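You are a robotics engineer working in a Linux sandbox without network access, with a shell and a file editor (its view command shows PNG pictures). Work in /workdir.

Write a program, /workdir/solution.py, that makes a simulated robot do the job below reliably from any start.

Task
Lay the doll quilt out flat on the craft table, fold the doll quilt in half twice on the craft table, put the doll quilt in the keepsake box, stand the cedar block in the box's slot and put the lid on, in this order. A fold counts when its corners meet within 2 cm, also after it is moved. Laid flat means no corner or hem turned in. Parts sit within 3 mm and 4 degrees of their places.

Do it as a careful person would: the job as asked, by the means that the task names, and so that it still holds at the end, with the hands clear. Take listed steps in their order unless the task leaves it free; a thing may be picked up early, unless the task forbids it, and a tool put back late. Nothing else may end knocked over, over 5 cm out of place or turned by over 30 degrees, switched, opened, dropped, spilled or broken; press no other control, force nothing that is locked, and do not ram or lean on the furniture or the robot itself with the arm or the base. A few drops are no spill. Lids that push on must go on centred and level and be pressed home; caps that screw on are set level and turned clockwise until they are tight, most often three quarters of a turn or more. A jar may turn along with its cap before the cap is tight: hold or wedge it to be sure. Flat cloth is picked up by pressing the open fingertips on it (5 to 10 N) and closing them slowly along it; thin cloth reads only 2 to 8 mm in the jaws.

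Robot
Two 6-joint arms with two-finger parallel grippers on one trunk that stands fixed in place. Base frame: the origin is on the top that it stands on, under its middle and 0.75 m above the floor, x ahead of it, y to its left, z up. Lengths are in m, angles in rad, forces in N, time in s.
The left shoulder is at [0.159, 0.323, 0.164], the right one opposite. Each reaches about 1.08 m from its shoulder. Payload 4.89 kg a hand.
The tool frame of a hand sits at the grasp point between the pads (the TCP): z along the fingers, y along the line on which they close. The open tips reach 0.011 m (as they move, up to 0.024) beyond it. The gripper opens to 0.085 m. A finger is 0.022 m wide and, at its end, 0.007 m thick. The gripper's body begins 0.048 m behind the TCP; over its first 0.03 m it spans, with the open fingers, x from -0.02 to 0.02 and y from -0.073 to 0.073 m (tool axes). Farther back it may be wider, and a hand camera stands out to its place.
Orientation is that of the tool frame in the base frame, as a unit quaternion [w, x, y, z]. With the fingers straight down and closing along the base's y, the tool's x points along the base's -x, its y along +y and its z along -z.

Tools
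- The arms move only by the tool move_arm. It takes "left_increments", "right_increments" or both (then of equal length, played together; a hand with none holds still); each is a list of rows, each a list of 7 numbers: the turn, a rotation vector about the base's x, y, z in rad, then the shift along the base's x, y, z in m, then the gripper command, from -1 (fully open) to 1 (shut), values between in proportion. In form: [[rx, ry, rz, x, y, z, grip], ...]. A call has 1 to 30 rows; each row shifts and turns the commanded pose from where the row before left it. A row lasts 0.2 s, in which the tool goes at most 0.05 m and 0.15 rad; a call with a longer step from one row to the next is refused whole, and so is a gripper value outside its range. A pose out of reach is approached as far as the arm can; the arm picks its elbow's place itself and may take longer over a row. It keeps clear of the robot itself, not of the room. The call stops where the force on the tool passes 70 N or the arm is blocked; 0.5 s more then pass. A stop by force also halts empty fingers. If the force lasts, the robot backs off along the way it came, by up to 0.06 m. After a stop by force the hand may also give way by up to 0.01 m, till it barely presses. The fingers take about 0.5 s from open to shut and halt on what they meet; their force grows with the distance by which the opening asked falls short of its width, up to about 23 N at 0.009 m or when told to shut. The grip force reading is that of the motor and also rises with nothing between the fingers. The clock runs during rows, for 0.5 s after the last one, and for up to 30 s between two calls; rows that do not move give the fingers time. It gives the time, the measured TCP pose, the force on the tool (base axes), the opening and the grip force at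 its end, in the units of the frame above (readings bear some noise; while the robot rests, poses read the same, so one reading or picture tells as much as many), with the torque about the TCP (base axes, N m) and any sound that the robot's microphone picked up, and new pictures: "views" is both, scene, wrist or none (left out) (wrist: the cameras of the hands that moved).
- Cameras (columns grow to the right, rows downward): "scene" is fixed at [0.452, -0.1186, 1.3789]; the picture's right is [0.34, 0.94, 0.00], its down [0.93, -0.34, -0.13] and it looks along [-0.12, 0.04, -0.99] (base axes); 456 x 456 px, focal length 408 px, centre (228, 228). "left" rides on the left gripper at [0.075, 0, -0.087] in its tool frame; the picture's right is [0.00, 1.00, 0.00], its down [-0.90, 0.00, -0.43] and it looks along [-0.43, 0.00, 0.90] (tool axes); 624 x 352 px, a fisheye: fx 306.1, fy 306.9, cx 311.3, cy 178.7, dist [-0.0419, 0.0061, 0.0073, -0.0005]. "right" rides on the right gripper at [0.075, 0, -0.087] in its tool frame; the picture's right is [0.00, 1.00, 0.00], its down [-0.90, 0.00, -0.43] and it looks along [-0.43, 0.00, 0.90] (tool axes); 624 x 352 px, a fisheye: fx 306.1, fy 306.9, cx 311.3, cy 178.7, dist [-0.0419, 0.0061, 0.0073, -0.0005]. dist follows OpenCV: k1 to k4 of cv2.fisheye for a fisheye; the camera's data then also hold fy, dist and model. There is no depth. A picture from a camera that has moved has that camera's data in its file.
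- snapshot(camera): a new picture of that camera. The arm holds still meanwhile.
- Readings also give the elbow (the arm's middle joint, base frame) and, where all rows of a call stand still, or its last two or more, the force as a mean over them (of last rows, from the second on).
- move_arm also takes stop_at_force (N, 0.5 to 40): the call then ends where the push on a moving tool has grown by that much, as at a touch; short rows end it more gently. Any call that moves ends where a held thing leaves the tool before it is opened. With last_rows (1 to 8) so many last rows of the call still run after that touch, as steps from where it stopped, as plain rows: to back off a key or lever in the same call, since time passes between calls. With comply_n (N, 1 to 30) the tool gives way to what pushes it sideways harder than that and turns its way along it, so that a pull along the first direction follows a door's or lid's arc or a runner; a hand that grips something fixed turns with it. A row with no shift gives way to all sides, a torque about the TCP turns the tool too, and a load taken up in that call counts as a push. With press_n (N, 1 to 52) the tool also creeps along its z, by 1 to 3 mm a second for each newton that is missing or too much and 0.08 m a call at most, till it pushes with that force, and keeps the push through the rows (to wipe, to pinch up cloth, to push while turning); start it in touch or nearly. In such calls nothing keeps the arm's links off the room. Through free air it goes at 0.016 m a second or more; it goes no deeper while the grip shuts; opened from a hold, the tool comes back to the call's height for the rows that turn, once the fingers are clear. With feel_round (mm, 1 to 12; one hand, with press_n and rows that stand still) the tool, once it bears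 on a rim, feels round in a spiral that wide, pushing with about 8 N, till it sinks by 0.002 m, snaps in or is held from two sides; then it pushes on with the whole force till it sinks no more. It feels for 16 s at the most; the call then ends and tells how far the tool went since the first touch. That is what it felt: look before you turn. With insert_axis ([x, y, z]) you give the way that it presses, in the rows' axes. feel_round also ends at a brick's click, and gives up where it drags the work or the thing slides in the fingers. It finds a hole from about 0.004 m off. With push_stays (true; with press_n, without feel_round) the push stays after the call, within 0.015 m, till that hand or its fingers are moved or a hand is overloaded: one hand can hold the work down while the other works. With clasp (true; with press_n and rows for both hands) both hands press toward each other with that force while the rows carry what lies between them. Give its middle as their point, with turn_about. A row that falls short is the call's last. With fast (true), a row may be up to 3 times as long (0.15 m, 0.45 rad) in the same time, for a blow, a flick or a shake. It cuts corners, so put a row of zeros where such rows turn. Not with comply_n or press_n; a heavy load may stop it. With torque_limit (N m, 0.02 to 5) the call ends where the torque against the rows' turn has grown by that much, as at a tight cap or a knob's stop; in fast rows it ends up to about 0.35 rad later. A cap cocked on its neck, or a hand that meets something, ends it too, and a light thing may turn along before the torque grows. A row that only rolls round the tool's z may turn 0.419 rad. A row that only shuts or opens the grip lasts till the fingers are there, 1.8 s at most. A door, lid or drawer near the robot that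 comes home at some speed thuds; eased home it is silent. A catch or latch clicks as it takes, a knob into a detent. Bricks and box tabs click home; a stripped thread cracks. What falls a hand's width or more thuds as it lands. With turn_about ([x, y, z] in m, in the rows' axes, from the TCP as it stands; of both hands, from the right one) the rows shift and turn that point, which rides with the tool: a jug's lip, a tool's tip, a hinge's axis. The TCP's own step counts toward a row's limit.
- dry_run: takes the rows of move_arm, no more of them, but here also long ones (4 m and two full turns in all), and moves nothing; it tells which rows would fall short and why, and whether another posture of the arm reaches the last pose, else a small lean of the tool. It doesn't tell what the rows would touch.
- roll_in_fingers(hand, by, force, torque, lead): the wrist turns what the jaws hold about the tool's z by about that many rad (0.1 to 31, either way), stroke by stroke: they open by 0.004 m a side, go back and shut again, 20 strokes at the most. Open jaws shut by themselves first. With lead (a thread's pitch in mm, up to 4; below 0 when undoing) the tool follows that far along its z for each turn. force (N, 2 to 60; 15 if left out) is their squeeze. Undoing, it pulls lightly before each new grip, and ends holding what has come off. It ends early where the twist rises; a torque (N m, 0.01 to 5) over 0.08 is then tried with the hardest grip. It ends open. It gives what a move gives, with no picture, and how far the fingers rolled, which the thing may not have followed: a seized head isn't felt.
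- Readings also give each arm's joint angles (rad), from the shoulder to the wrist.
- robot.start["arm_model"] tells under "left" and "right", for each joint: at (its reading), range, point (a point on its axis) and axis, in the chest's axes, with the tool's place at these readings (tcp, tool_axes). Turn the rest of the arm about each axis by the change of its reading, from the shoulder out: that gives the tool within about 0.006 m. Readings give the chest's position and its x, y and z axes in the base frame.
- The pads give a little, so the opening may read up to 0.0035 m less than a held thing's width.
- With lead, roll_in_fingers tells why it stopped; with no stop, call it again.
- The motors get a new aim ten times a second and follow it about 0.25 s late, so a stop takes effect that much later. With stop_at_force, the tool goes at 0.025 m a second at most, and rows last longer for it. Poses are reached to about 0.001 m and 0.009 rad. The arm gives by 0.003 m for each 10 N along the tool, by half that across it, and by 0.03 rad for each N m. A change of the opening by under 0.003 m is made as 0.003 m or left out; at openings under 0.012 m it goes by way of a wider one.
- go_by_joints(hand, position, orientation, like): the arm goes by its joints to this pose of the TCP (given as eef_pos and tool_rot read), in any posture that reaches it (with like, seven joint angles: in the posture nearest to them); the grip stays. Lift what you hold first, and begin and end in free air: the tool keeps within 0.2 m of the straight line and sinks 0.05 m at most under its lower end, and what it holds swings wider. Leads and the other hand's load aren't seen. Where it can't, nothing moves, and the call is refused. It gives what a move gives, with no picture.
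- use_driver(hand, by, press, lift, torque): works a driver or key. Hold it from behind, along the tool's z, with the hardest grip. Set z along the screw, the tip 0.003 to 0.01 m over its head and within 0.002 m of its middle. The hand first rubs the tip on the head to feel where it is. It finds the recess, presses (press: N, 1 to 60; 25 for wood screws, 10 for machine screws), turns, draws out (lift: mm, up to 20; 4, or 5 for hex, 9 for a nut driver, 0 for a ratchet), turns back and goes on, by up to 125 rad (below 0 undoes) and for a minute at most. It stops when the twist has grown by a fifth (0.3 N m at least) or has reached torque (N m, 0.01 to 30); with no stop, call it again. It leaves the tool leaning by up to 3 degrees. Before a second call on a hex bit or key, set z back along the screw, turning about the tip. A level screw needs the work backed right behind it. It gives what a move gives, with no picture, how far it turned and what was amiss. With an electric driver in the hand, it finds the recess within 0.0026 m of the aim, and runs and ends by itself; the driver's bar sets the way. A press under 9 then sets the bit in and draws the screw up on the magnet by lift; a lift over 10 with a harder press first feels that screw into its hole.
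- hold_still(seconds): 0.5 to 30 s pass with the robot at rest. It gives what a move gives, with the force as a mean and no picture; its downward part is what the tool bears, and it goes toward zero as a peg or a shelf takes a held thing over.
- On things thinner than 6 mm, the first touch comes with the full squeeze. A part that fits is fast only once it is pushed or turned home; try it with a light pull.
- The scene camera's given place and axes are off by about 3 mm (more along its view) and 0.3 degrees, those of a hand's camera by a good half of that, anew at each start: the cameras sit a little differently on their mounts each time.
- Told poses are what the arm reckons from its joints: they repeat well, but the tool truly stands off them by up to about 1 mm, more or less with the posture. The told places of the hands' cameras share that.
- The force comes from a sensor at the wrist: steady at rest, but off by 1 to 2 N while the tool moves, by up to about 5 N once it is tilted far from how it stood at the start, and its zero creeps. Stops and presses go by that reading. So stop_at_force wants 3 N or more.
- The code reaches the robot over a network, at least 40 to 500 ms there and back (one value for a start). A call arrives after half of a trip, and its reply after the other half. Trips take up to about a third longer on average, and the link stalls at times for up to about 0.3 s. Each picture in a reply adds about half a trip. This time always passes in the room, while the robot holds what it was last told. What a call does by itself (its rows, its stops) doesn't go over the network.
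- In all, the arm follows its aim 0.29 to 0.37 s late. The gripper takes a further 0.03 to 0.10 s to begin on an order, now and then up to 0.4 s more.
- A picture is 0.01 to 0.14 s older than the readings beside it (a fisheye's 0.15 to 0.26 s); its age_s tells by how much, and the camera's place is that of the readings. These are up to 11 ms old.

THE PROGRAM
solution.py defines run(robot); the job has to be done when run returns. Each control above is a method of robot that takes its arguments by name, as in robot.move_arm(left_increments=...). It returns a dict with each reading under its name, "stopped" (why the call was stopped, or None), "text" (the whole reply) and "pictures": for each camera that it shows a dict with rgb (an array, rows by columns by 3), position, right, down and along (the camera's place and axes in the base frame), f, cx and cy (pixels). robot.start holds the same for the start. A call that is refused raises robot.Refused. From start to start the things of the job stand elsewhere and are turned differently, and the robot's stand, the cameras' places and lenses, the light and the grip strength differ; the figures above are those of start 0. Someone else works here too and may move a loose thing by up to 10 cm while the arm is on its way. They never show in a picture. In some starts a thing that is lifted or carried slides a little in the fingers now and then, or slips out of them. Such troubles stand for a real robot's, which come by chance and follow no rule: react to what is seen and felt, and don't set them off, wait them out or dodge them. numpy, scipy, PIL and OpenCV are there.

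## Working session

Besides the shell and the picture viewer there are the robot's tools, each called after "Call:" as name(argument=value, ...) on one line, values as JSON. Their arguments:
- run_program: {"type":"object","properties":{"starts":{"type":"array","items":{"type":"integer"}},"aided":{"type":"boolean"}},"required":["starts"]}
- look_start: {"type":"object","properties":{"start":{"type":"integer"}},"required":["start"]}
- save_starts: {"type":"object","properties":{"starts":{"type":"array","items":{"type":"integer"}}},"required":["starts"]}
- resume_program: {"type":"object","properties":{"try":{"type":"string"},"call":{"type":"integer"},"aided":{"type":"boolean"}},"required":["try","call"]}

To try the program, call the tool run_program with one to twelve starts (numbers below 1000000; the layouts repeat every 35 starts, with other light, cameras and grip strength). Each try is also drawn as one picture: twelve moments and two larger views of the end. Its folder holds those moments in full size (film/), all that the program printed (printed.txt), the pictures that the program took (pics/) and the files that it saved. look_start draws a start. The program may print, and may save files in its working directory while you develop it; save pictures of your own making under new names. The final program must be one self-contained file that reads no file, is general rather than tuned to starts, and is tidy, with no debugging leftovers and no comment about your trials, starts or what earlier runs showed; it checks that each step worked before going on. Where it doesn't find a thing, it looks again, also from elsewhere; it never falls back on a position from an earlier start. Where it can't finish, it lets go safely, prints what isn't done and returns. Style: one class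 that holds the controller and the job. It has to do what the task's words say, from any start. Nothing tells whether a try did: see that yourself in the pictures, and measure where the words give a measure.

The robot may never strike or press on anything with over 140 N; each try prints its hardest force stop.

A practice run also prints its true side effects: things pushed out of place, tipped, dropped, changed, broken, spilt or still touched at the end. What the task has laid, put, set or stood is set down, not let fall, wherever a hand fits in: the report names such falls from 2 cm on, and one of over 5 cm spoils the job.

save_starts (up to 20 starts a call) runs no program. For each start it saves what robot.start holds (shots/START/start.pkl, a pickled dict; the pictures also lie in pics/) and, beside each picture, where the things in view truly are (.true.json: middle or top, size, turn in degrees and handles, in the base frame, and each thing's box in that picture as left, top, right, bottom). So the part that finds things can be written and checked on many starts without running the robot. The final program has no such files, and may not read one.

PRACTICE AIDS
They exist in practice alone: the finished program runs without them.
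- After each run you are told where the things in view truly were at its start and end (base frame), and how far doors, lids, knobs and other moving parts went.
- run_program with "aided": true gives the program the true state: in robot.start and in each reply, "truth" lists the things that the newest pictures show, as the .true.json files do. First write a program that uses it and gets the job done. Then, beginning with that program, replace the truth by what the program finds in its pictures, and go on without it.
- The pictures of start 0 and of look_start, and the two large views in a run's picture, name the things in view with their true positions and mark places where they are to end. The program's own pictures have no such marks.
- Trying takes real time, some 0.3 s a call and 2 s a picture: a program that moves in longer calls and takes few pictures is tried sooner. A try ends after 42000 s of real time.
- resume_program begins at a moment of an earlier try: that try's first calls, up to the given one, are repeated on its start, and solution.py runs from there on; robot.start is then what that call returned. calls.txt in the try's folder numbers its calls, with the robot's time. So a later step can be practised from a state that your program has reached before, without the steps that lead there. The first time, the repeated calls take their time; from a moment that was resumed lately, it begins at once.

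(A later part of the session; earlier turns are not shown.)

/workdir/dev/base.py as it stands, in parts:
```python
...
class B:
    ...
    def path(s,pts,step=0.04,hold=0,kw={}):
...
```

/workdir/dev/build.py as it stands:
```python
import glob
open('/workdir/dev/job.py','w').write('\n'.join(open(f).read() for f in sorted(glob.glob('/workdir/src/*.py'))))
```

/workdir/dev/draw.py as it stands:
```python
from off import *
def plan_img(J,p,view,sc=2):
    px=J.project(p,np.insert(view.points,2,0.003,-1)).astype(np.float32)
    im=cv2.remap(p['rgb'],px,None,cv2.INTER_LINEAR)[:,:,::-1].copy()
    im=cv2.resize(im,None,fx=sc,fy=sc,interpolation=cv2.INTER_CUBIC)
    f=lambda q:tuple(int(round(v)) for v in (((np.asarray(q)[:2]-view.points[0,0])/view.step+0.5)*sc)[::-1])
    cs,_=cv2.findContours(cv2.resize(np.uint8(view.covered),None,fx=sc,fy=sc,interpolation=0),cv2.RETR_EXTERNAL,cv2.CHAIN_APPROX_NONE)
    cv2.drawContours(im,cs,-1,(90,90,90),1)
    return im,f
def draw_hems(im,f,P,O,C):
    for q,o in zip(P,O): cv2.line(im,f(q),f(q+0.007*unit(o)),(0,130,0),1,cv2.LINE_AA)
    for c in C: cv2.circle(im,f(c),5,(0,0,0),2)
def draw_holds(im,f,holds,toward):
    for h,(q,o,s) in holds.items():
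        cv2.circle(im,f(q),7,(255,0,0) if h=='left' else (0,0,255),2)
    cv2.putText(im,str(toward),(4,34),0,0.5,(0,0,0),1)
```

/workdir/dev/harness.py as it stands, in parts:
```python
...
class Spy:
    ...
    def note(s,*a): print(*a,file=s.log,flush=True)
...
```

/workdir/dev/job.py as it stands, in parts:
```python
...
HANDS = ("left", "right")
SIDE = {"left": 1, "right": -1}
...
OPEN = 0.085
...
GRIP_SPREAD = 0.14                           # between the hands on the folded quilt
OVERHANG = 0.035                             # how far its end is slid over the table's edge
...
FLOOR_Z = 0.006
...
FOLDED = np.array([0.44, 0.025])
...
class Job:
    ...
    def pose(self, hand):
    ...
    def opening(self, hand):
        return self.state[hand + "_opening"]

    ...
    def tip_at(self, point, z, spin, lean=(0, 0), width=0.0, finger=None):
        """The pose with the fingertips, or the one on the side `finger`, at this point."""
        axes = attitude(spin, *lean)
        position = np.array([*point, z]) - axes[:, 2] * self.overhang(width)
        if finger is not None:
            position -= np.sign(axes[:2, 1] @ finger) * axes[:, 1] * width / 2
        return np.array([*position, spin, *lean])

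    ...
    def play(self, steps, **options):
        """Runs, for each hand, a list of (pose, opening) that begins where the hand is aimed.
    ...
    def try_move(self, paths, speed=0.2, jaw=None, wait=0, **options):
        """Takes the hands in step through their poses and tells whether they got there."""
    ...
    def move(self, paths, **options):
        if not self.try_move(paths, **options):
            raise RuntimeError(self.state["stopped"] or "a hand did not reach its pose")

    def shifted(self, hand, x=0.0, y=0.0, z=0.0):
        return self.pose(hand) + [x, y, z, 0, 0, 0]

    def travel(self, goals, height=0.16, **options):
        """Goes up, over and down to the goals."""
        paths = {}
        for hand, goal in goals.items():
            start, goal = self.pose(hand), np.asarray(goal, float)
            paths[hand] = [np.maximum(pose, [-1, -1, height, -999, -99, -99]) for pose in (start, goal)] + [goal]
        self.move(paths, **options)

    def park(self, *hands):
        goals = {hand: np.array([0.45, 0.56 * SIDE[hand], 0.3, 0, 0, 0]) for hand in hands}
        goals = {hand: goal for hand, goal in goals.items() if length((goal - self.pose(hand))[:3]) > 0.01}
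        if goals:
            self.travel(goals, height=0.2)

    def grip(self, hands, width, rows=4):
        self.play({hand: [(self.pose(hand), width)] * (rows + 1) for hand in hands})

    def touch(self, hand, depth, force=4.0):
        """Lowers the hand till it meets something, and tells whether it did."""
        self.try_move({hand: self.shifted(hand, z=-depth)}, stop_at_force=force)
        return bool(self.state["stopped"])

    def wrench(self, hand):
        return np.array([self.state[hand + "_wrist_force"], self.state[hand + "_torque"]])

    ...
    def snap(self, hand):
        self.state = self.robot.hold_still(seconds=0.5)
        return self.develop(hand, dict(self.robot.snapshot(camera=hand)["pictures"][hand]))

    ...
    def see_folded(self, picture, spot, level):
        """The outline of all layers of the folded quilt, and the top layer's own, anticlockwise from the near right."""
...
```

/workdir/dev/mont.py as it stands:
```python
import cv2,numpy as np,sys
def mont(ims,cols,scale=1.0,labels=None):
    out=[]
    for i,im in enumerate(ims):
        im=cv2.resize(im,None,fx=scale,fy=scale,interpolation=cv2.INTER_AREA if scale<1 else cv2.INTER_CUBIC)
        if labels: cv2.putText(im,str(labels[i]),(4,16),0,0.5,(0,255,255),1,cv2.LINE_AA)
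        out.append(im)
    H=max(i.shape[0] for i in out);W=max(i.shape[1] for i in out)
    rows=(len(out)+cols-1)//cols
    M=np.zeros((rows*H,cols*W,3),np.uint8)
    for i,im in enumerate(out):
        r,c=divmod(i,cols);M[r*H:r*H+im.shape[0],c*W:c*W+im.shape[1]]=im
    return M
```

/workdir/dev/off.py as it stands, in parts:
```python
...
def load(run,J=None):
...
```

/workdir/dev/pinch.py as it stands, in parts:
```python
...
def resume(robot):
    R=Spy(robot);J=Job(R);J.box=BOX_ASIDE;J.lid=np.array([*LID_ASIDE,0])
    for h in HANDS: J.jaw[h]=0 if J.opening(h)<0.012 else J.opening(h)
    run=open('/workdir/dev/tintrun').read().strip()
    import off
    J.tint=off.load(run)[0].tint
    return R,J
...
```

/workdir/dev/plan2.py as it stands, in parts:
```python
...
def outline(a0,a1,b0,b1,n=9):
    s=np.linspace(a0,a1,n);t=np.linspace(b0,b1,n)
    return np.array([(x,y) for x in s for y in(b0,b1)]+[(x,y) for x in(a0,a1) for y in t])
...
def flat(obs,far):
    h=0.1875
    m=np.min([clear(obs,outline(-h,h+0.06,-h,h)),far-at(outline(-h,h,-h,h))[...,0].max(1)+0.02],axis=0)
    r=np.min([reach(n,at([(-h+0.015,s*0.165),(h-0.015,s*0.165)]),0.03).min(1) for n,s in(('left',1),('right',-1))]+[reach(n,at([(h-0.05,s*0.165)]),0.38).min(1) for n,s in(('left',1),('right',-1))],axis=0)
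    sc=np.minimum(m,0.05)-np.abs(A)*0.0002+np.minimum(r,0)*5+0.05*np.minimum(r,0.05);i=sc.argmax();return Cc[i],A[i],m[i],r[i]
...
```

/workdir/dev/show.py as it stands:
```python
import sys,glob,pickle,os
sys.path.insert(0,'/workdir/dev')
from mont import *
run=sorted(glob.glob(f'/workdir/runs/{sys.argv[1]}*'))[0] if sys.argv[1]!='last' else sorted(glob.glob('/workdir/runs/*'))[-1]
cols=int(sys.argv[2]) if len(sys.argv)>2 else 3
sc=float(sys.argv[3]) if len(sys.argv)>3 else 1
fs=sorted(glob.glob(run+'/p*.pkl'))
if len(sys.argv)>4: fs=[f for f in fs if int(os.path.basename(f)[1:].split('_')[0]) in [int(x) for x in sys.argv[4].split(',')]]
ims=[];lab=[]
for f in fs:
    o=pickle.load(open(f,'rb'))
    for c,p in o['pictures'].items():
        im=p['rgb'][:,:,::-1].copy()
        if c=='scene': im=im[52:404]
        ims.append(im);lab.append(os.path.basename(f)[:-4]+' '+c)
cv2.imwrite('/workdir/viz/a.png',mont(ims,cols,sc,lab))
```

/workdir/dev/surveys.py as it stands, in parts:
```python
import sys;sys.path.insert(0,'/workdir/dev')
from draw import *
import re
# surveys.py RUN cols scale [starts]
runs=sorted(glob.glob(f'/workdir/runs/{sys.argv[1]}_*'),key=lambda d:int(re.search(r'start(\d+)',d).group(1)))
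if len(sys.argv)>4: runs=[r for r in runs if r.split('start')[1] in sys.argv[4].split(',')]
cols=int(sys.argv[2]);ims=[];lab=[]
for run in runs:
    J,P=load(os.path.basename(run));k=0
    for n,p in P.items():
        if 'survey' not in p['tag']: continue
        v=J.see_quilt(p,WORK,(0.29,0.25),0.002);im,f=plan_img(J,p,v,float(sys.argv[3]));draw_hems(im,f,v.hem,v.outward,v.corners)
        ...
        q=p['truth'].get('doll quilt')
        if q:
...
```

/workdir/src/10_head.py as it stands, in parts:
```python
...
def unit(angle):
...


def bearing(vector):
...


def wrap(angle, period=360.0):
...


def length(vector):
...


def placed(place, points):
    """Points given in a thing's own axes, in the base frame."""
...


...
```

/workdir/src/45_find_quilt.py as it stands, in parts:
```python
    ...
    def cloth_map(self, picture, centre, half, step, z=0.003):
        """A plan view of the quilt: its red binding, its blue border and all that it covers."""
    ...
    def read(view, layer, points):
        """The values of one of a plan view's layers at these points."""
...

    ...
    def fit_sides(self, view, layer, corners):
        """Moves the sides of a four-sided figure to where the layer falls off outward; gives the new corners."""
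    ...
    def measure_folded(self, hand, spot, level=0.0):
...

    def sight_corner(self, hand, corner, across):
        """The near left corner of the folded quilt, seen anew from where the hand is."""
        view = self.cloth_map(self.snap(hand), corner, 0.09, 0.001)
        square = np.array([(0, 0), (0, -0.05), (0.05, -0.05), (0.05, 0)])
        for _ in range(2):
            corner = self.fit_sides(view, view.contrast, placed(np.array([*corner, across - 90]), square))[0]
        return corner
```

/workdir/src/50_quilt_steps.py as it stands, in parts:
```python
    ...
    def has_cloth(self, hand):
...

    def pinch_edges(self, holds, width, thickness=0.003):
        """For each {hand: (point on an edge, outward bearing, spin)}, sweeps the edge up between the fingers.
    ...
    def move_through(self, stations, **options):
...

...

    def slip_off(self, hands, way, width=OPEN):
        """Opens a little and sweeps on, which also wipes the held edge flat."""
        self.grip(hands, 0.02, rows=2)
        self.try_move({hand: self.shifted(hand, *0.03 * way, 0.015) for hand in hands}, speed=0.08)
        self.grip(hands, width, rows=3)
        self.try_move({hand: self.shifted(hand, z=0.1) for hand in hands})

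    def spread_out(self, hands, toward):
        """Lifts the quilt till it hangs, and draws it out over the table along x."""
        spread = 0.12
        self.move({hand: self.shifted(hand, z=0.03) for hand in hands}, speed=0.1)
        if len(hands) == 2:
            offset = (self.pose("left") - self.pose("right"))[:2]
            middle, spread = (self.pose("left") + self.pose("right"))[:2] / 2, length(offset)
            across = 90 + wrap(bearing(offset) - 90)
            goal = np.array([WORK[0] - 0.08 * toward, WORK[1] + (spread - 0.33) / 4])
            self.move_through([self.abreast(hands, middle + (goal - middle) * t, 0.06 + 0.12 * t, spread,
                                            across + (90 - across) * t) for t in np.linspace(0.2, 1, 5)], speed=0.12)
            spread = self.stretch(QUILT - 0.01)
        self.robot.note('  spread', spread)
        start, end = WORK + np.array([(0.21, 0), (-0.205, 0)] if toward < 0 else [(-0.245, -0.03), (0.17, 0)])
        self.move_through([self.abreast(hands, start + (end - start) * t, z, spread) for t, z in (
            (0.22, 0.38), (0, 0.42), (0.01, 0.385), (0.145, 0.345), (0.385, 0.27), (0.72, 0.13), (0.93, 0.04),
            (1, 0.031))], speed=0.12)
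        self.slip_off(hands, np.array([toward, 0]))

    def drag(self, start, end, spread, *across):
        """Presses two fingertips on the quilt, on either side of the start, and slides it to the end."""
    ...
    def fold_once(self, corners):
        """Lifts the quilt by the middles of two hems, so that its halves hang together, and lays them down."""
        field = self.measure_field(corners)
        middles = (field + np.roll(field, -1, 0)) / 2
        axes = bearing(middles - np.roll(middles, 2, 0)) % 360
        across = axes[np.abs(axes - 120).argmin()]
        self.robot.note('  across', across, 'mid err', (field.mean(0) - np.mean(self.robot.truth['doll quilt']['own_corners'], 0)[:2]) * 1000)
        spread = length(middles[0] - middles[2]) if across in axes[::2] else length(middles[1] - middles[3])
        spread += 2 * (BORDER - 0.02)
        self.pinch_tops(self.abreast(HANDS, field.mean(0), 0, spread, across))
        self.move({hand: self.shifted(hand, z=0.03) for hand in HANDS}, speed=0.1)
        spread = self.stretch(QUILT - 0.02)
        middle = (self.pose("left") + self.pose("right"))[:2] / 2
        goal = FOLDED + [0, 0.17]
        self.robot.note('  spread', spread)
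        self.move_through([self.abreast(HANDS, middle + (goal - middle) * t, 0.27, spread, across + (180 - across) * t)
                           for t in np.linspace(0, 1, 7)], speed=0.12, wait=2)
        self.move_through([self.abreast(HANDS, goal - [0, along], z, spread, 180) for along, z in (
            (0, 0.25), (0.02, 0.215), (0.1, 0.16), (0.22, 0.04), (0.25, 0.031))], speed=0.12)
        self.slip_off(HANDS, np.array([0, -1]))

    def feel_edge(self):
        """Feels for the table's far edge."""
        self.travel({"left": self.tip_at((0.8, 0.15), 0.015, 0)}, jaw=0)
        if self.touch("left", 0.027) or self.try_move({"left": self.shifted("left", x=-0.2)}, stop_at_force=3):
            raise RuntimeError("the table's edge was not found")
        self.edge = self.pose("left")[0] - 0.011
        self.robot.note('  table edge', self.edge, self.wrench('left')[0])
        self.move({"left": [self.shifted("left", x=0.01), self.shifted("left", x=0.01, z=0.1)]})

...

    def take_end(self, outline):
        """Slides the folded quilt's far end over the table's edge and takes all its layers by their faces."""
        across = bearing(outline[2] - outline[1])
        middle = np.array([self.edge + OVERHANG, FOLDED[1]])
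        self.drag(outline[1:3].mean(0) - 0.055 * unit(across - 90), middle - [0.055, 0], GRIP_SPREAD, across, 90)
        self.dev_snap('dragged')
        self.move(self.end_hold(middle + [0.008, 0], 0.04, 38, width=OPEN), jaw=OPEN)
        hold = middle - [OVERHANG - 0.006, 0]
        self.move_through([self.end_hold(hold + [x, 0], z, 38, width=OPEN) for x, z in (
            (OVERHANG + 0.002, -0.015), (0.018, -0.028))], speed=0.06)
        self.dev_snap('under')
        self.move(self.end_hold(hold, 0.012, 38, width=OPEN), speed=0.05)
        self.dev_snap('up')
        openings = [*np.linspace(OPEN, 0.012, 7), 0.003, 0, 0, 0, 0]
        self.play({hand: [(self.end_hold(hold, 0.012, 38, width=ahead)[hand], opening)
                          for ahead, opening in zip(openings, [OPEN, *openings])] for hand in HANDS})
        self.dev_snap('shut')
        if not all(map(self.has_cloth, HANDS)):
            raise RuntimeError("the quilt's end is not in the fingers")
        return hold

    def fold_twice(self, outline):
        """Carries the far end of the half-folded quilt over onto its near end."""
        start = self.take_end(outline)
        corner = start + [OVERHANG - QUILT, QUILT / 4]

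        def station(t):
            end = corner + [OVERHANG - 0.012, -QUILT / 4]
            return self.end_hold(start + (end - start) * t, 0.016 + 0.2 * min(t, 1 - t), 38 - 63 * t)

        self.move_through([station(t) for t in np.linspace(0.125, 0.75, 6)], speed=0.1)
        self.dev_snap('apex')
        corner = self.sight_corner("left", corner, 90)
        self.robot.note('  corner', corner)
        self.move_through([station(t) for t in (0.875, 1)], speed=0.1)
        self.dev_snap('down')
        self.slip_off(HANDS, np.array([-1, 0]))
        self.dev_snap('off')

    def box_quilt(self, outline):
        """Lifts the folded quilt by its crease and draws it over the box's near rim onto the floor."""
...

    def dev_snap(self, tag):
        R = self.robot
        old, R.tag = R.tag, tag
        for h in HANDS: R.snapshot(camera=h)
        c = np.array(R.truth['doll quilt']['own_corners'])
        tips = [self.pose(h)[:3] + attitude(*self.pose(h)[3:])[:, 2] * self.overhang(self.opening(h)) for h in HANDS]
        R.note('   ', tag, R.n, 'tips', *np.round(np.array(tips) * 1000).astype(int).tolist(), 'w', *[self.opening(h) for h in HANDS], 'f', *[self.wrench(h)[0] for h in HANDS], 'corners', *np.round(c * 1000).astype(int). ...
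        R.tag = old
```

```bash
cd /workdir && cut -c1-300 runs/090_start6/log.txt && python dev/show.py 090_start6 4 0.6 3,4,5,6,7,8,9,10,11,12,14,15,16,17,18,19
```

```text
  outline half 2 [[261, -49], [636, -44], [633, 144], [259, 140]] [0.375 0.188] fit [[0, -1], [-6, 5], [1, -1], [1, -2]] top [[-3, -2], [6, -3]] true [[636, 139, 2], [264, 137, 3], [260, 131, 1], [629, 127, 1]]
  table edge 0.7399 [ 0.6 -0.1 -0.6]
  dragged {'left': array([-1.8, -0.5,  5.4]), 'right': array([-1.6,  0.4,  5.2])}
    dragged 4 tips [718, 95, 50] [720, -45, 50] w 0.0 0.0 f [ 0.3 -0.6 -0.1] [ 0.2 -0.4 -0.1] corners [770, 113, -13] [401, 102, 3] [395, 97, 1] [760, 102, -16]
    under 6 tips [730, 96, -2] [732, -45, -1] w 0.0851 0.0851 f [ 2.1  1.1 -0.6] [-0.8 -1.6  2.5] corners [770, 113, -13] [401, 102, 3] [395, 97, 1] [760, 102, -16]
    up 8 tips [714, 95, 39] [712, -46, 39] w 0.0851 0.0851 f [1.7 1.6 0. ] [-0.9 -1.4  2.2] corners [754, 110, 29] [401, 102, 3] [395, 97, 1] [746, 95, 13]
    shut 10 tips [747, 95, 13] [745, -45, 14] w 0.0021 0.0029 f [2.  1.5 0.5] [-0.2 -1.2  7.5] corners [758, 108, 26] [406, 99, 3] [400, 94, 1] [770, 98, 0]
    apex 12 tips [511, 94, 66] [511, -45, 65] w 0.0015 0.0021 f [-0.1 -4.3 -0.7] [0.  3.7 0.5] corners [508, 100, 86] [406, 99, 3] [400, 94, 1] [661, -46, 1]
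  corner [0.403 0.142]
    down 15 tips [427, 119, 17] [426, -19, 17] w 0.0021 0.0021 f [-0.7 -7.  -0.5] [1.1 5.4 1.5] corners [418, 126, 35] [405, 99, 6] [399, 95, 5] [579, -56, 9]
    off 17 tips [392, 121, 142] [391, -21, 142] w 0.0847 0.0851 f [-1.  -1.1 -1.6] [ 0.2  0.  -0.9] corners [404, 135, 1] [404, 100, 2] [399, 96, 1] [581, -58, 8]
  outline quarter 19 [[393, -87], [591, -89], [593, 132], [395, 134]] [0.198 0.221] fit [[-1, -2], [3, 10], [-9, -10], [2, 2]] top [[-11, -20], [5, 1]] true [[404, 135, 1], [404, 100, 2], [399, 96, 1], [581, -58, 8]]
  dragged {'left': array([-2.4, -0.5,  6.1]), 'right': array([-2.1, -0.5,  5. ])}
    dragged 21 tips [720, 95, 51] [720, -46, 53] w 0.0 0.0 f [-0.6 -0.4 -0.4] [-0.3  0.1  0.6] corners [596, 147, 1] [593, 111, 2] [588, 108, 1] [763, -54, -2]
    under 23 tips [731, 95, 0] [730, -45, 0] w 0.0851 0.0851 f [2.1 0.9 0.1] [-1.1 -1.7  2.8] corners [596, 147, 1] [593, 111, 2] [588, 108, 1] [763, -54, -2]
    up 25 tips [713, 95, 39] [713, -46, 40] w 0.0851 0.0851 f [ 2.3  1.4 -0.2] [-0.4 -1.9  2.5] corners [597, 147, 1] [593, 111, 2] [588, 108, 1] [753, -53, 23]
    shut 27 tips [746, 95, 12] [745, -46, 13] w 0.0032 0.0036 f [1.1 0.9 3. ] [-1.5 -1.3  3.7] corners [613, 147, 1] [594, 110, 2] [589, 106, 2] [757, -42, 25]
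    hang 29 tips [596, 95, 259] [595, -44, 260] w 0.0032 0.0025 f [ 0.2 -0.7 -0.3] [-0.1  0.   0.1] corners [569, 188, 147] [592, 158, 115] [599, 173, 112] [597, -35, 275]
    before 31 tips [351, -259, 260] [349, -399, 259] w 0.0032 0.0025 f [ 0.3 -0.1 -0.3] [-0.1  0.1  0.3] corners [325, -165, 148] [347, -193, 117] [356, -175, 117] [350, -389, 274]
    down 33 tips [571, -262, 23] [569, -402, 24] w 0.0032 0.0025 f [-0.6 -0.9 -0.4] [-0.2 -0.3  0.3] corners [458, -177, 7] [427, -234, 22] [429, -217, 7] [569, -393, 40]
    off 35 tips [601, -263, 140] [598, -402, 141] w 0.0304 0.0304 f [-0.6  0.2 -0.8] [ 0.2 -0.8  0.2] corners [459, -176, 9] [425, -233, 21] [427, -216, 7] [590, -404, 19]
  outline boxed 37 [[367, -334], [570, -442], [656, -282], [452, -174]] [0.23  0.182] fit [[5, 14], [-5, -3], [-4, -5], [1, -5]] top [[-15, 3], [-2, -7]] true [[459, -176, 9], [425, -233, 21], [427, -216, 7], [590, -404, 19]]
```

View /workdir/viz/a.png

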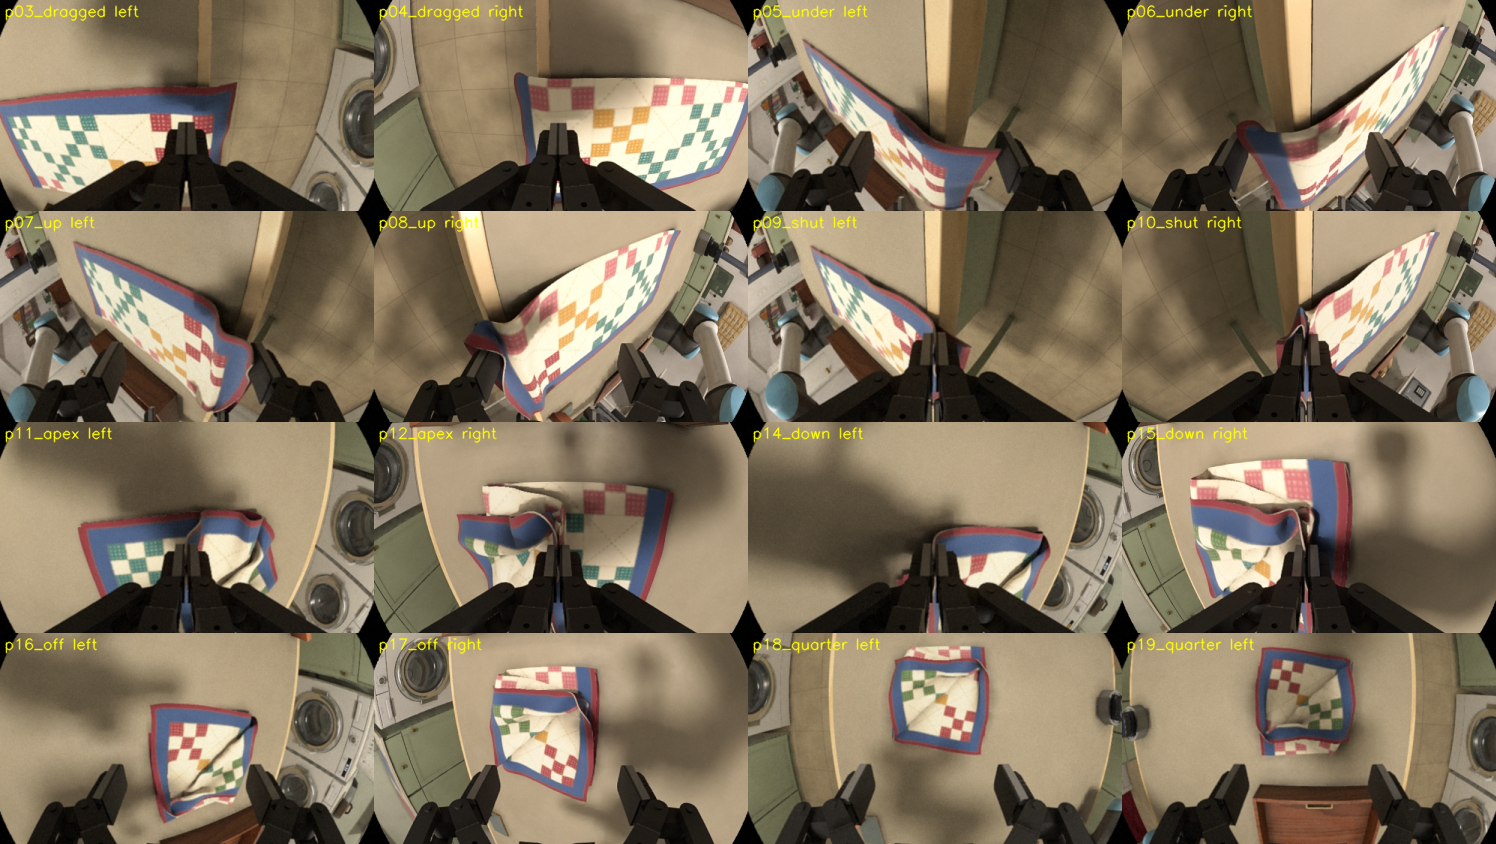

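```bash
cd /workdir && python - <<'E'
s=open('src/50_quilt_steps.py').read()
a=s.index('    def feel_edge(');b=s.index('    def dev_snap(')
new='''    def take_end(self, outline):
        """Takes both layers of the half-folded quilt's far end; gives the left hand's point and the hands' distance.

        The right hand pinches the crease beside that end and raises it. The left one puts a
        finger under the raised end and runs it along to the hems.
        """
        _, crease, hems, _ = outline
        across = bearing(hems - crease)
        ahead, aside = unit(across - 90), unit(across)
        pinch = crease - 0.022 * ahead
        self.travel({"left": [*(hems + 0.1 * aside), 0.15, across - 180, 0, 0],
                     "right": [*pinch, 0.1, across - 90, 0, 0]}, jaw=0.034)
        self.pinch_edges({"right": (pinch, across + 180, across - 90)}, 0.034)
        if not self.has_cloth("right"):
            raise RuntimeError("the crease did not stay in the fingers")
        self.move({"right": [self.tip_at(pinch + 0.025 * aside + inward * unit(across + 27), z, across - 90, -lean * aside)
                             for inward, z, lean in ((0.008, 0.04, 15), (0.025, 0.085, 35))]}, speed=0.1)
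        self.move({"left": [*hems, 0.12, across - 180, 0, 0]}, jaw=0.07)
        seen = self.sight_corner(hems, across + 180)
        self.robot.note('  far corner', hems, seen, across)
        self.dev_snap('raised')

        def under(point, z, opening=0.07):
            return self.tip_at(point, z, across - 180, 48 * ahead, opening, ahead)

        entry, hold = crease + 0.086 * aside, seen - 0.005 * aside - 0.038 * ahead
        self.move({"left": [under(hems + 0.03 * ahead, 0.07), under(entry + 0.03 * ahead, 0.03),
                            under(entry + 0.015 * ahead, 0.0065)]})
        entry -= 0.038 * ahead
        self.move({"left": [under(entry, 0.0065), under(0.7 * entry + 0.3 * hold, 0.016), under(hold, 0.016)]},
                  speed=0.05)
        self.shut_onto(lambda opening: {"left": under(hold, 0.016, opening)}, 0.07)
        self.dev_snap('shut')
        return hold, np.hypot((hold - pinch) @ aside - 0.047, 0.069) - 0.01

    def shut_onto(self, poses, width):
        """Shuts the fingers onto the one that lies under the cloth; poses(opening) keeps that one still."""
        openings = [*np.linspace(width, 0.012, 6), 0.003, 0, 0, 0, 0]
        self.play({hand: [(poses(ahead)[hand], opening) for ahead, opening in zip(openings, [width, *openings])]
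                   for hand in poses(0)})
        if not all(map(self.has_cloth, poses(0))):
            raise RuntimeError("the quilt's end is not in the fingers")

    def fold_twice(self, outline):
        """Carries the far end of the half-folded quilt over onto its near end."""
        start, spread = self.take_end(outline)
        across = bearing(outline[3] - outline[0])
        ahead, aside = unit(across - 90), unit(across)

        def station(t, corner):
            point = start + (corner - 0.02 * aside + 0.027 * ahead - start) * t
            z = 0.016 + 0.2 * min(t, 1 - t)
            return {"left": self.tip_at(point, z, across - 180, (48 - 73 * t) * ahead),
                    "right": self.tip_at(point - spread * aside, z + 0.002, across - 90 + 180 * t,
                                         -(35 + 15 * np.sin(np.pi * t)) * aside)}

        corner = outline[3]
        self.move({"right": station(0, corner)["right"]}, speed=0.1)
        self.move_through([station(t, corner) for t in np.linspace(0.125, 0.75, 6)], speed=0.1)
        self.dev_snap('apex')
        corner = self.sight_corner(corner, across - 90)
        self.robot.note('  corner', corner)
        self.move_through([station(t, corner) for t in (0.875, 1)], speed=0.1)
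        self.dev_snap('down')
        self.slip_off({"left": -ahead, "right": -aside}, 0.04)
        self.dev_snap('off')

    def feel_edge(self):
        """The x of the table's far edge."""
        self.travel({"left": self.tip_at((0.8, 0.15), 0.015, 0)}, jaw=0)
        if self.touch("left", 0.027) or self.try_move({"left": self.shifted("left", x=-0.2)}, stop_at_force=3):
            raise RuntimeError("the table's edge was not found")
        edge = self.pose("left")[0] - 0.014
        self.robot.note('  table edge', edge, self.wrench('left')[0])
        self.move({"left": [self.shifted("left", x=0.01), self.shifted("left", x=0.01, z=0.1)]})
        return edge

    def crease_hold(self, middle, z, lean, across=90, width=0.0):
        """Poses with the farther fingertips on either side of the middle; hands that lean ahead also lean apart."""
        ahead, aside = unit(across - 90), unit(across)
        return {hand: self.tip_at(middle + side * GRIP_SPREAD / 2 * aside, z, across - 90 - side * (90 - 0.2 * lean),
                                  lean * (ahead + 0.6 * side * aside), width, ahead) for hand, side in SIDE.items()}

    def take_crease(self, outline):
        """Slides the folded quilt's crease over the table's edge and takes all layers there by their faces."""
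        across = bearing(outline[2] - outline[1])
        edge = np.array([self.feel_edge(), FOLDED[1]])
        self.drag(outline[1:3].mean(0) - 0.055 * unit(across - 90), edge + [OVERHANG - 0.055, 0], GRIP_SPREAD, across, 90)
        self.dev_snap('dragged')
        self.move(self.crease_hold(edge + [OVERHANG + 0.008, 0], 0.04, 38, width=OPEN), jaw=OPEN)
        self.move_through([self.crease_hold(edge + [x, 0], z, 38, width=OPEN) for x, z in (
            (OVERHANG + 0.008, -0.01), (0.028, -0.03), (0.008, -0.03), (0.005, 0.008))], speed=0.06)
        self.dev_snap('up')
        self.shut_onto(lambda opening: self.crease_hold(edge + [0.005, 0], 0.008, 38, width=opening), OPEN)
        self.dev_snap('shut')
        return edge

    def box_quilt(self, outline):
        """Lifts the folded quilt by its crease and draws it over the box's near rim onto the floor."""
        edge = self.take_crease(outline)
        self.move_through([self.crease_hold(edge - [back, 0], z, lean) for back, z, lean in (
            (0.01, 0.06, 25), (0.055, 0.13, 10), (0.125, 0.19, 0), (0.145, 0.26, 0))], speed=0.1)
        self.dev_snap('hang')
        across = 90 + wrap(self.box[2], 180)
        ahead, goal = unit(across - 90), placed(self.box, (0, -0.019))
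        self.move(self.crease_hold(goal - 0.17 * ahead, 0.26, 0, across), speed=0.1, wait=4)
        self.dev_snap('before')
        self.move_through([self.crease_hold(goal + along * ahead, z, 0, across) for along, z in (
            (-0.17, 0.17), (-0.1, 0.15), (-0.04, 0.105), (0, 0.07), (0.05, 0.024))], speed=0.08)
        self.dev_snap('down')
        self.slip_off(dict.fromkeys(HANDS, ahead), 0.03)
        self.dev_snap('off')

'''
s=s[:a]+new+s[b:]
a=s.index('    def slip_off(');b=s.index('    def spread_out(')
s=s[:a]+'''    def slip_off(self, ways, width=OPEN):
        """Opens a little and sweeps on in each {hand: direction}, which also wipes the held edge flat."""
        self.play({hand: [(self.pose(hand), self.opening(hand) + 0.017)] * 3 for hand in ways})
        self.try_move({hand: self.shifted(hand, *0.03 * way, 0.017) for hand, way in ways.items()}, speed=0.07)
        self.grip(ways, width, rows=3)
        self.try_move({hand: self.shifted(hand, z=0.1) for hand in ways})

'''+s[b:]
s=s.replace("self.slip_off(hands, np.array([toward, 0]))","self.slip_off(dict.fromkeys(hands, np.array([toward, 0])))").replace("self.slip_off(HANDS, np.array([0, -1]))","self.slip_off(dict.fromkeys(HANDS, unit(-90)))")
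open('src/50_quilt_steps.py','w').write(s)
s=open('src/45_find_quilt.py').read()
a=s.index('    def sight_corner(')
s=s[:a]+'''    def sight_corner(self, corner, turn):
        """A corner of the folded quilt, seen anew by the left hand; its sides run at `turn` and 90 degrees less."""
        view = self.cloth_map(self.snap("left"), corner, 0.09, 0.001)
        square = np.array([(0, 0), (0, -0.05), (0.05, -0.05), (0.05, 0)])
        for _ in range(2):
            corner = self.fit_sides(view, view.contrast, placed(np.array([*corner, turn]), square))[0]
        return corner
'''
open('src/45_find_quilt.py','w').write(s)
E
python dev/build.py; echo 088_start7 > dev/tintrun
cat > solution.py <<'E'
import sys;sys.path.insert(0,'/workdir/dev')
from pinch import *
@guarded
def run(robot):
    R,J=resume(robot);J.box=np.array([0.517,-0.306,-3.])
    R.tag='quarter';o=J.measure_folded('left',FOLDED-[0.09,0]);print(spread(R))
    J.box_quilt(o);J.park('left')
    R.tag='boxed';o=J.measure_folded('right',J.box[:2],FLOOR_Z);print(spread(R))
E
```

```text
(no output)
```

Call:
resume_program(try="runs/088_start7", call=147, aided=true)

```text
start 7: the program ran to its end; ended at 433 s after 48 calls; force stops 0; side effects: none; picture: runs/091_start7/film.png
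truly, at the start (base frame, m): doll quilt middle [0.455, 0.159, 0.021], its own corners [[0.479, 0.128, 0.001], [0.546, 0.246, 0.024], [0.453, 0.302, 0.001], [0.377, 0.055, 0.001]], 29% lying open; craft table top [0.29, 0.1, 0.0], turned 90.0 degrees; keepsake box top [0.454, -0.221, 0.006], turned -71.0 degrees; keepsake box middle [0.472, -0.215, 0.032], turned -71.0 degrees; cedar block middle [0.639, 0.422, 0.03], turned 22.0 degrees; keepsake box lid middle [0.378, 0.467, 0.022], turned 100.0 degrees
truly, at the end (base frame, m): doll quilt middle [0.51, -0.316, 0.01], its own corners [[0.427, -0.219, 0.01], [0.429, -0.219, 0.008], [0.439, -0.214, 0.007], [0.431, -0.22, 0.013]], 26% lying open; craft table top [0.29, 0.1, 0.0], turned 90.0 degrees; keepsake box top [0.519, -0.327, 0.006], turned -3.0 degrees; keepsake box middle [0.52, -0.308, 0.032], turned -3.0 degrees; cedar block middle [0.639, 0.422, 0.03], turned 22.0 degrees; keepsake box lid middle [0.378, 0.467, 0.022], turned 100.0 degrees; cedar block board middle [0.623, 0.373, 0.004], turned 97.0 degrees
(9, [[-5, -3, 0], [1, 2, -1], [1, -1, -3], [2, 2, 3]], (0.26, 0.017))
(13, [[-5, -1, 1], [-3, -1, -1], [8, 4, -2], [-1, -2, 3]], (0.26, 0.023))
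```

```bash
cd /workdir && cut -c1-300 runs/091_start7/log.txt && python dev/show.py 091_start7 4 0.6 3,4,5,6,7,8,9,10,11,12,13,14,15,16,17,18
```

```text
  outline quarter 2 [[257, -53], [447, -41], [436, 144], [246, 132]] [0.19  0.185] fit [[6, 0], [2, -6], [2, -2], [-1, 0]] top [[-2, -5], [7, -4]] true [[245, 128, 4], [251, 133, 3], [251, 130, 1], [252, 133, 7]]
  table edge 0.6872 [ 1.5 -1.   0.5]
  dragged {'left': array([-2.2,  0.2,  5.1]), 'right': array([-1.2, -0.5,  5. ])}
    dragged 4 tips [668, 94, 52] [669, -44, 51] w 0.0 0.0 f [-0.4 -0.3  0.1] [ 0.2 -0.3  0. ] corners [529, 118, 4] [535, 123, 3] [536, 119, 1] [537, 122, 7]
    up 6 tips [660, 95, 35] [660, -45, 35] w 0.0853 0.0853 f [-0.2  0.1  0. ] [0.8 1.3 1.4] corners [529, 118, 4] [535, 123, 3] [536, 119, 1] [537, 122, 7]
    shut 8 tips [692, 95, 8] [692, -45, 8] w 0.0073 0.0047 f [-1.5  0.5  4.2] [-0.2  2.1  3.5] corners [535, 119, 3] [540, 123, 3] [541, 120, 1] [544, 123, 7]
    hang 10 tips [542, 95, 259] [542, -44, 259] w 0.0065 0.0047 f [-0.4 -0.7 -0.1] [0.4 0.5 0.2] corners [533, 119, 107] [536, 119, 108] [538, 123, 115] [530, 123, 118]
    before 12 tips [350, -245, 259] [343, -386, 260] w 0.0065 0.0047 f [-0.4 -1.1  0.3] [0.9 0.4 0.4] corners [342, -222, 105] [346, -222, 107] [348, -218, 114] [339, -217, 117]
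    down 14 tips [569, -257, 25] [563, -397, 24] w 0.0065 0.0047 f [-0.9 -1.2  1.8] [-0.7 -0.5  0.6] corners [427, -219, 10] [429, -219, 8] [440, -214, 7] [432, -220, 13]
    off 16 tips [600, -259, 142] [592, -399, 142] w 0.0304 0.0296 f [-1.1 -0.4  0.3] [ 0.5 -0.9  0.3] corners [427, -219, 10] [429, -219, 8] [439, -214, 7] [431, -220, 13]
  outline boxed 18 [[408, -404], [599, -425], [619, -235], [429, -214]] [0.191 0.191] fit [[4, 1], [-3, 1], [0, -3], [0, -1]] top [[-12, -3], [4, -8]] true [[427, -219, 10], [429, -219, 8], [439, -214, 7], [431, -220, 13]]
```

View /workdir/viz/a.png

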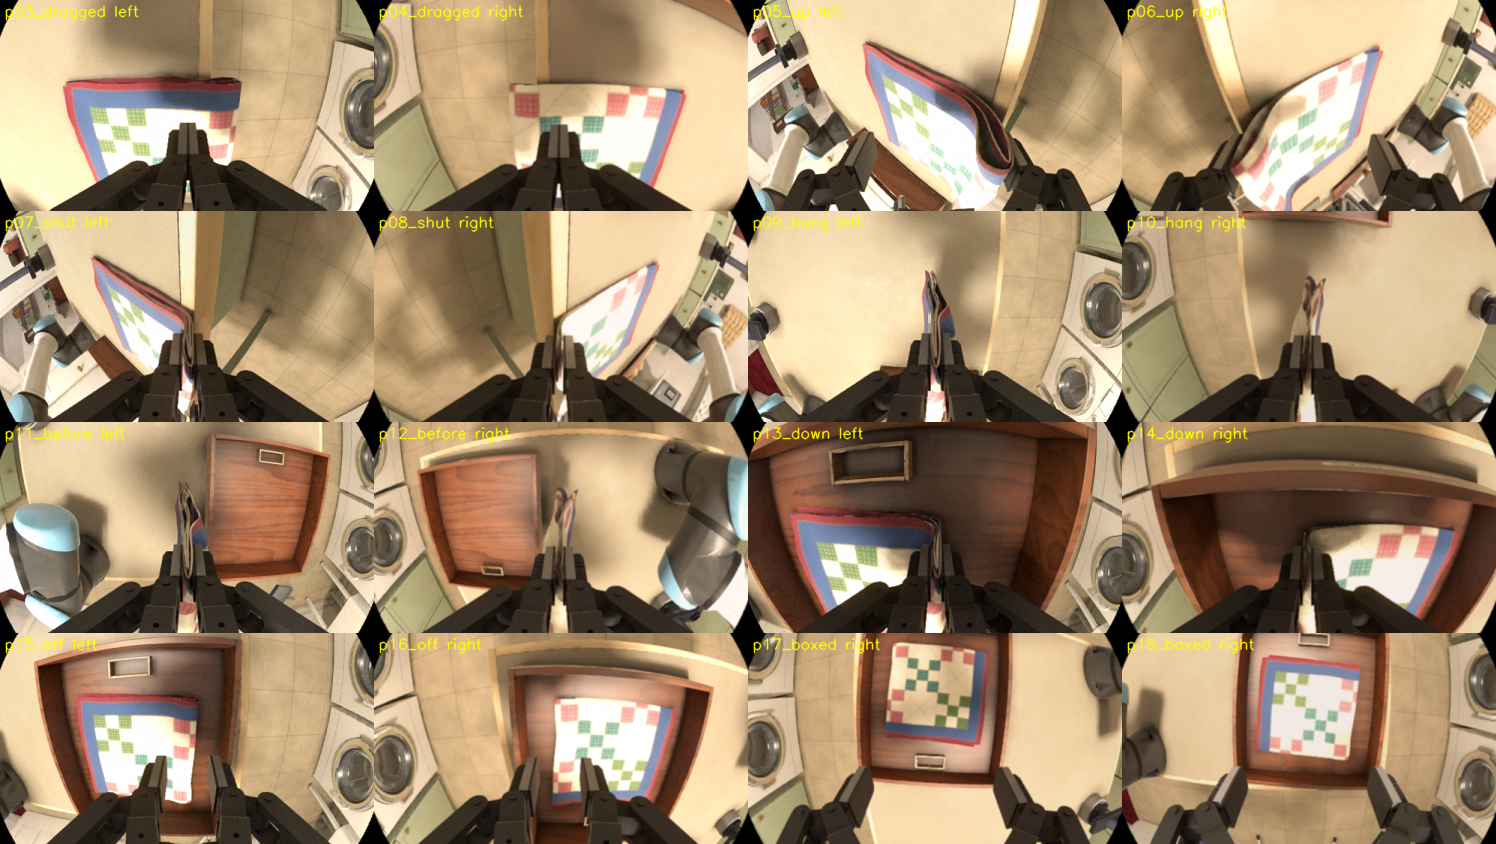

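```bash
cd /workdir && python dev/surveys.py 088 4 1.4 31,16
```

```text
(no output)
```

View /workdir/viz/a.png

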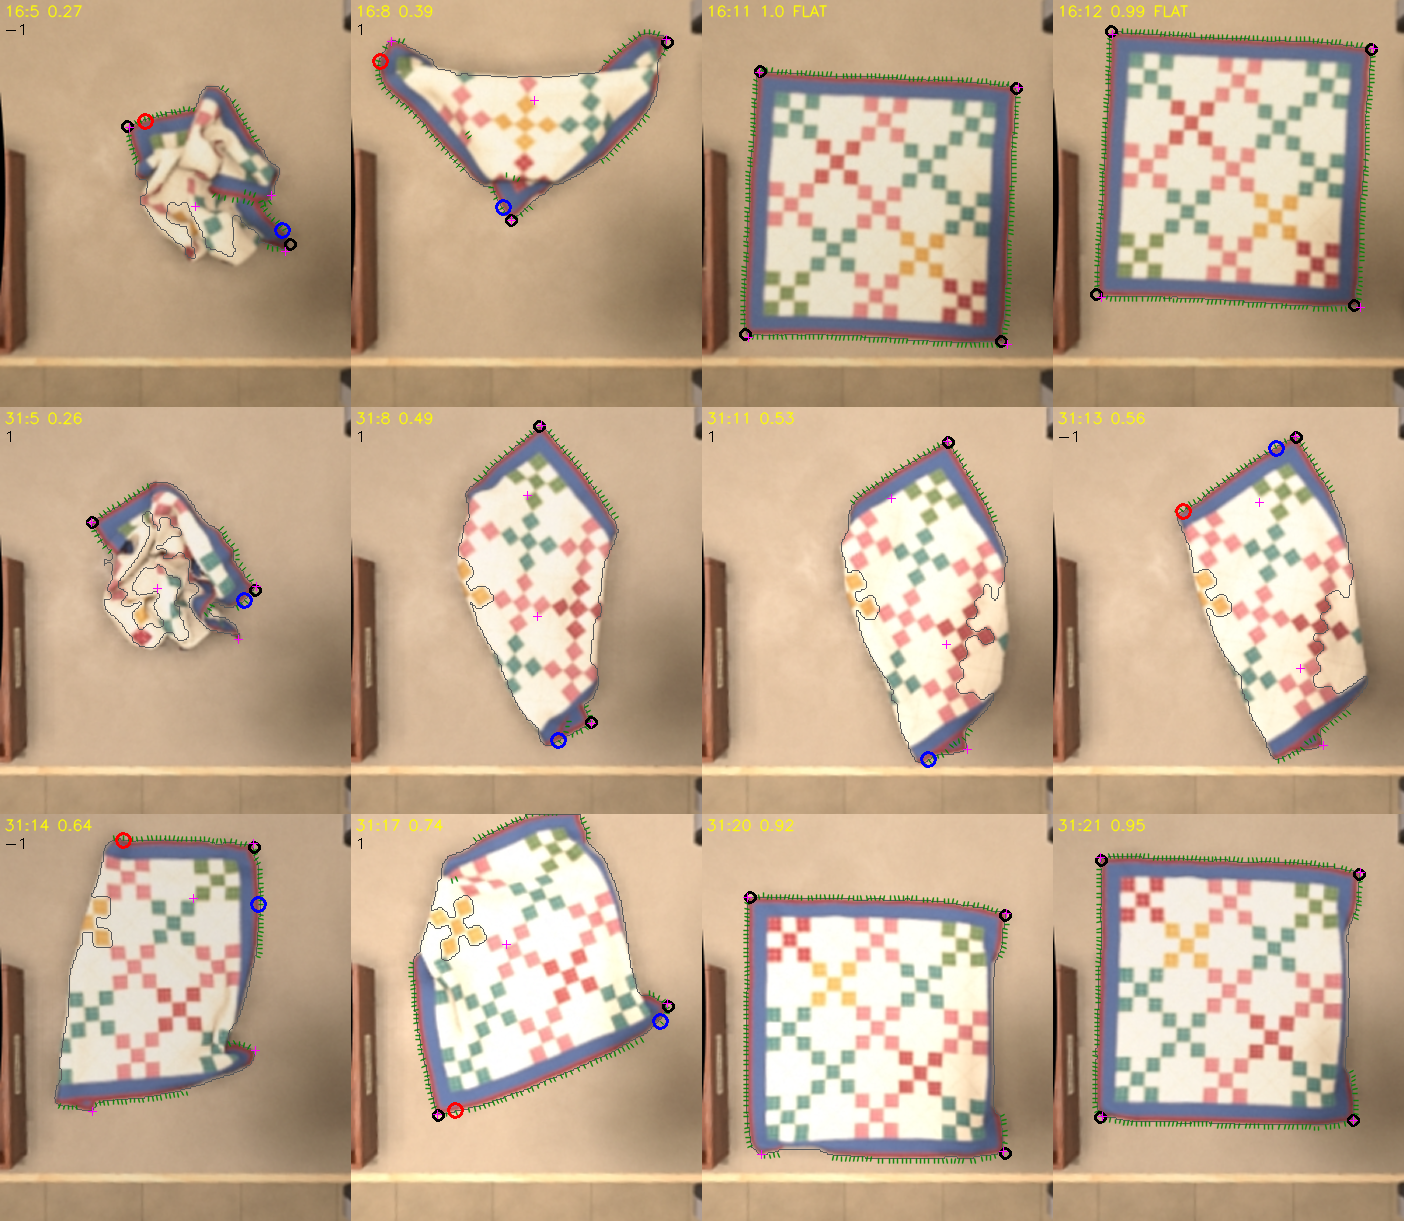

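```bash
cd /workdir && cat dev/off.py && cat > dev/t_folded.py <<'E'
import sys;sys.path.insert(0,'/workdir/dev')
from off import *
import glob,os
for run in sys.argv[1:]:
  for d in sorted(glob.glob(f'/workdir/runs/{run}*')):
    J,P=load(os.path.basename(d)) if glob.glob(d+'/p01*') else (None,{})
    for n,p in P.items():
        tag=p['tag']
        if not any(t in tag for t in('half','quarter','boxed')) or abs(p['position'][2]-0.36)>0.01: continue
        spot=p['position'][:2];level=FLOOR_Z*('boxed' in tag)
        try: v=J.see_folded(p,spot,level)
        except RuntimeError as e: print(d[-12:],n,tag,e);continue
        a=bearing(v.outline[1]-v.outline[0]);place=np.array([*v.top[3],a])
        band=placed(place,[*np.linspace((0.016,-0.15),(0.016,-0.016),60),*np.linspace((0.016,-0.016),(0.15,-0.016),60)])
        b=J.read(v,v.blue,band)
        c=np.array(p['truth']['doll quilt']['own_corners']);c=c[np.argsort(c[:,0])]
        t=length(c[::2]-c[1::2]).max() if 'half' in tag else length(c[:,None]-c).max()
        print(d[-12:],n,tag,length(v.outline-np.roll(v.outline,-1,0))[:2],'top',np.round(length(v.top-v.outline)[2:]*1000),'blue',np.round(np.percentile(b,[0,5,50]),2),'true',round(t*1000))
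E
python dev/t_folded.py 088
```

```text
import sys,glob,pickle,os
sys.path.insert(0,'/workdir/dev')
from harness import *
from mont import mont
def offline():
    J=Job.__new__(Job);J.tint={};J.random=np.random.default_rng(0);J.box=BOX_ASIDE;return J
def load(run,J=None):
    J=J or offline();out={}
    for f in sorted(glob.glob(f'/workdir/runs/{run}/p*.pkl')):
        o=pickle.load(open(f,'rb'));c,p=next(iter(o['pictures'].items()))
        if c=='scene': continue
        p=J.develop(c,dict(p));p['truth']={t['name']:t for t in o.get('truth') or [] if 'centre' in t};p['tag']=os.path.basename(f)[:-4];p['cam']=c
        out[int(os.path.basename(f)[1:].split('_')[0])]=p
    return J,out
/088_start16 15 p15_half [0.383 0.187] top [8. 7.] blue [0.92 0.93 0.95] true 9
/088_start16 16 p16_half [0.382 0.187] top [7. 6.] blue [0.95 0.95 0.98] true 9
/088_start16 34 p34_quarter [0.193 0.186] top [ 8. 11.] blue [0.92 0.93 0.96] true 11
/088_start16 35 p35_quarter [0.193 0.187] top [ 8. 11.] blue [0.92 0.93 0.95] true 11
/088_start16 36 p36_quarter [0.193 0.187] top [ 9. 10.] blue [0.92 0.93 0.96] true 11
/088_start16 37 p37_quarter [0.194 0.186] top [ 9. 10.] blue [0.92 0.94 0.96] true 11
s/088_start2 12 p12_half [0.384 0.186] top [13.  5.] blue [0.87 0.87 0.89] true 8
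s/088_start2 13 p13_half [0.383 0.185] top [12.  6.] blue [0.89 0.89 0.93] true 8
s/088_start2 31 p31_quarter [0.186 0.191] top [10.  9.] blue [0.87 0.88 0.91] true 15
s/088_start2 32 p32_quarter [0.186 0.191] top [10.  9.] blue [0.91 0.92 0.94] true 15
s/088_start2 33 p33_quarter [0.185 0.191] top [9. 6.] blue [0.88 0.88 0.91] true 14
s/088_start2 34 p34_quarter [0.185 0.192] top [19.  6.] blue [0.95 0.95 0.96] true 14
s/088_start2 52 p52_boxed [0.144 0.26 ] top [20. 16.] blue [0. 0. 0.] true 69
s/088_start2 53 p53_boxed [0.144 0.259] top [15. 19.] blue [0. 0. 0.] true 69
s/088_start2 54 p54_boxed [0.148 0.259] top [20. 19.] blue [0. 0. 0.] true 70
s/088_start2 55 p55_boxed [0.143 0.259] top [14. 19.] blue [0. 0. 0.] true 70
/088_start25 18 p18_half [0.376 0.185] top [8. 4.] blue [0.93 0.93 0.95] true 4
/088_start25 19 p19_half [0.376 0.185] top [8. 5.] blue [0.95 0.96 0.98] true 4
/088_start25 37 p37_quarter [0.188 0.186] top [ 8. 11.] blue [0.93 0.94 0.97] true 17
/088_start25 38 p38_quarter [0.188 0.186] top [ 5. 11.] blue [0.93 0.94 0.96] true 17
/088_start25 39 p39_quarter [0.189 0.184] top [5. 8.] blue [0.93 0.94 0.97] true 14
/088_start25 40 p40_quarter [0.189 0.184] top [6. 7.] blue [0.94 0.94 0.96] true 14
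/088_start25 58 p58_boxed [0.189 0.202] top [17. 11.] blue [0. 0. 0.] true 25
/088_start25 59 p59_boxed [0.188 0.201] top [17. 11.] blue [0. 0. 0.] true 25
/088_start25 60 p60_boxed [0.192 0.201] top [22. 14.] blue [0.7  0.84 0.95] true 28
/088_start25 61 p61_boxed [0.191 0.201] top [17. 17.] blue [0.   0.   0.08] true 28
s/088_start6 12 p12_half [0.374 0.189] top [4. 6.] blue [0.96 0.96 0.99] true 14
s/088_start6 13 p13_half [0.375 0.189] top [4. 7.] blue [0.93 0.95 0.99] true 14
s/088_start6 31 p31_quarter the folded quilt is not where it was laid
s/088_start7 14 p14_half [0.379 0.187] top [10.  5.] blue [0.86 0.87 0.9 ] true 6
s/088_start7 15 p15_half [0.379 0.187] top [11.  5.] blue [0.89 0.9  0.94] true 6
s/088_start7 33 p33_quarter [0.19  0.186] top [6. 9.] blue [0.88 0.89 0.92] true 9
s/088_start7 34 p34_quarter [0.19  0.185] top [6. 9.] blue [0.89 0.91 0.94] true 9
s/088_start7 35 p35_quarter [0.19  0.184] top [6. 7.] blue [0.88 0.89 0.92] true 9
s/088_start7 36 p36_quarter [0.19  0.184] top [16.  6.] blue [0.93 0.93 0.95] true 9
s/088_start7 54 p54_boxed [0.189 0.19 ] top [19. 11.] blue [0.89 0.9  0.95] true 15
s/088_start7 55 p55_boxed [0.188 0.19 ] top [ 7. 10.] blue [0.88 0.88 0.91] true 15
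s/088_start7 56 p56_boxed [0.195 0.19 ] top [15. 13.] blue [0.94 0.94 0.96] true 16
s/088_start7 57 p57_boxed [0.192 0.19 ] top [ 6. 12.] blue [0.87 0.88 0.91] true 16
```

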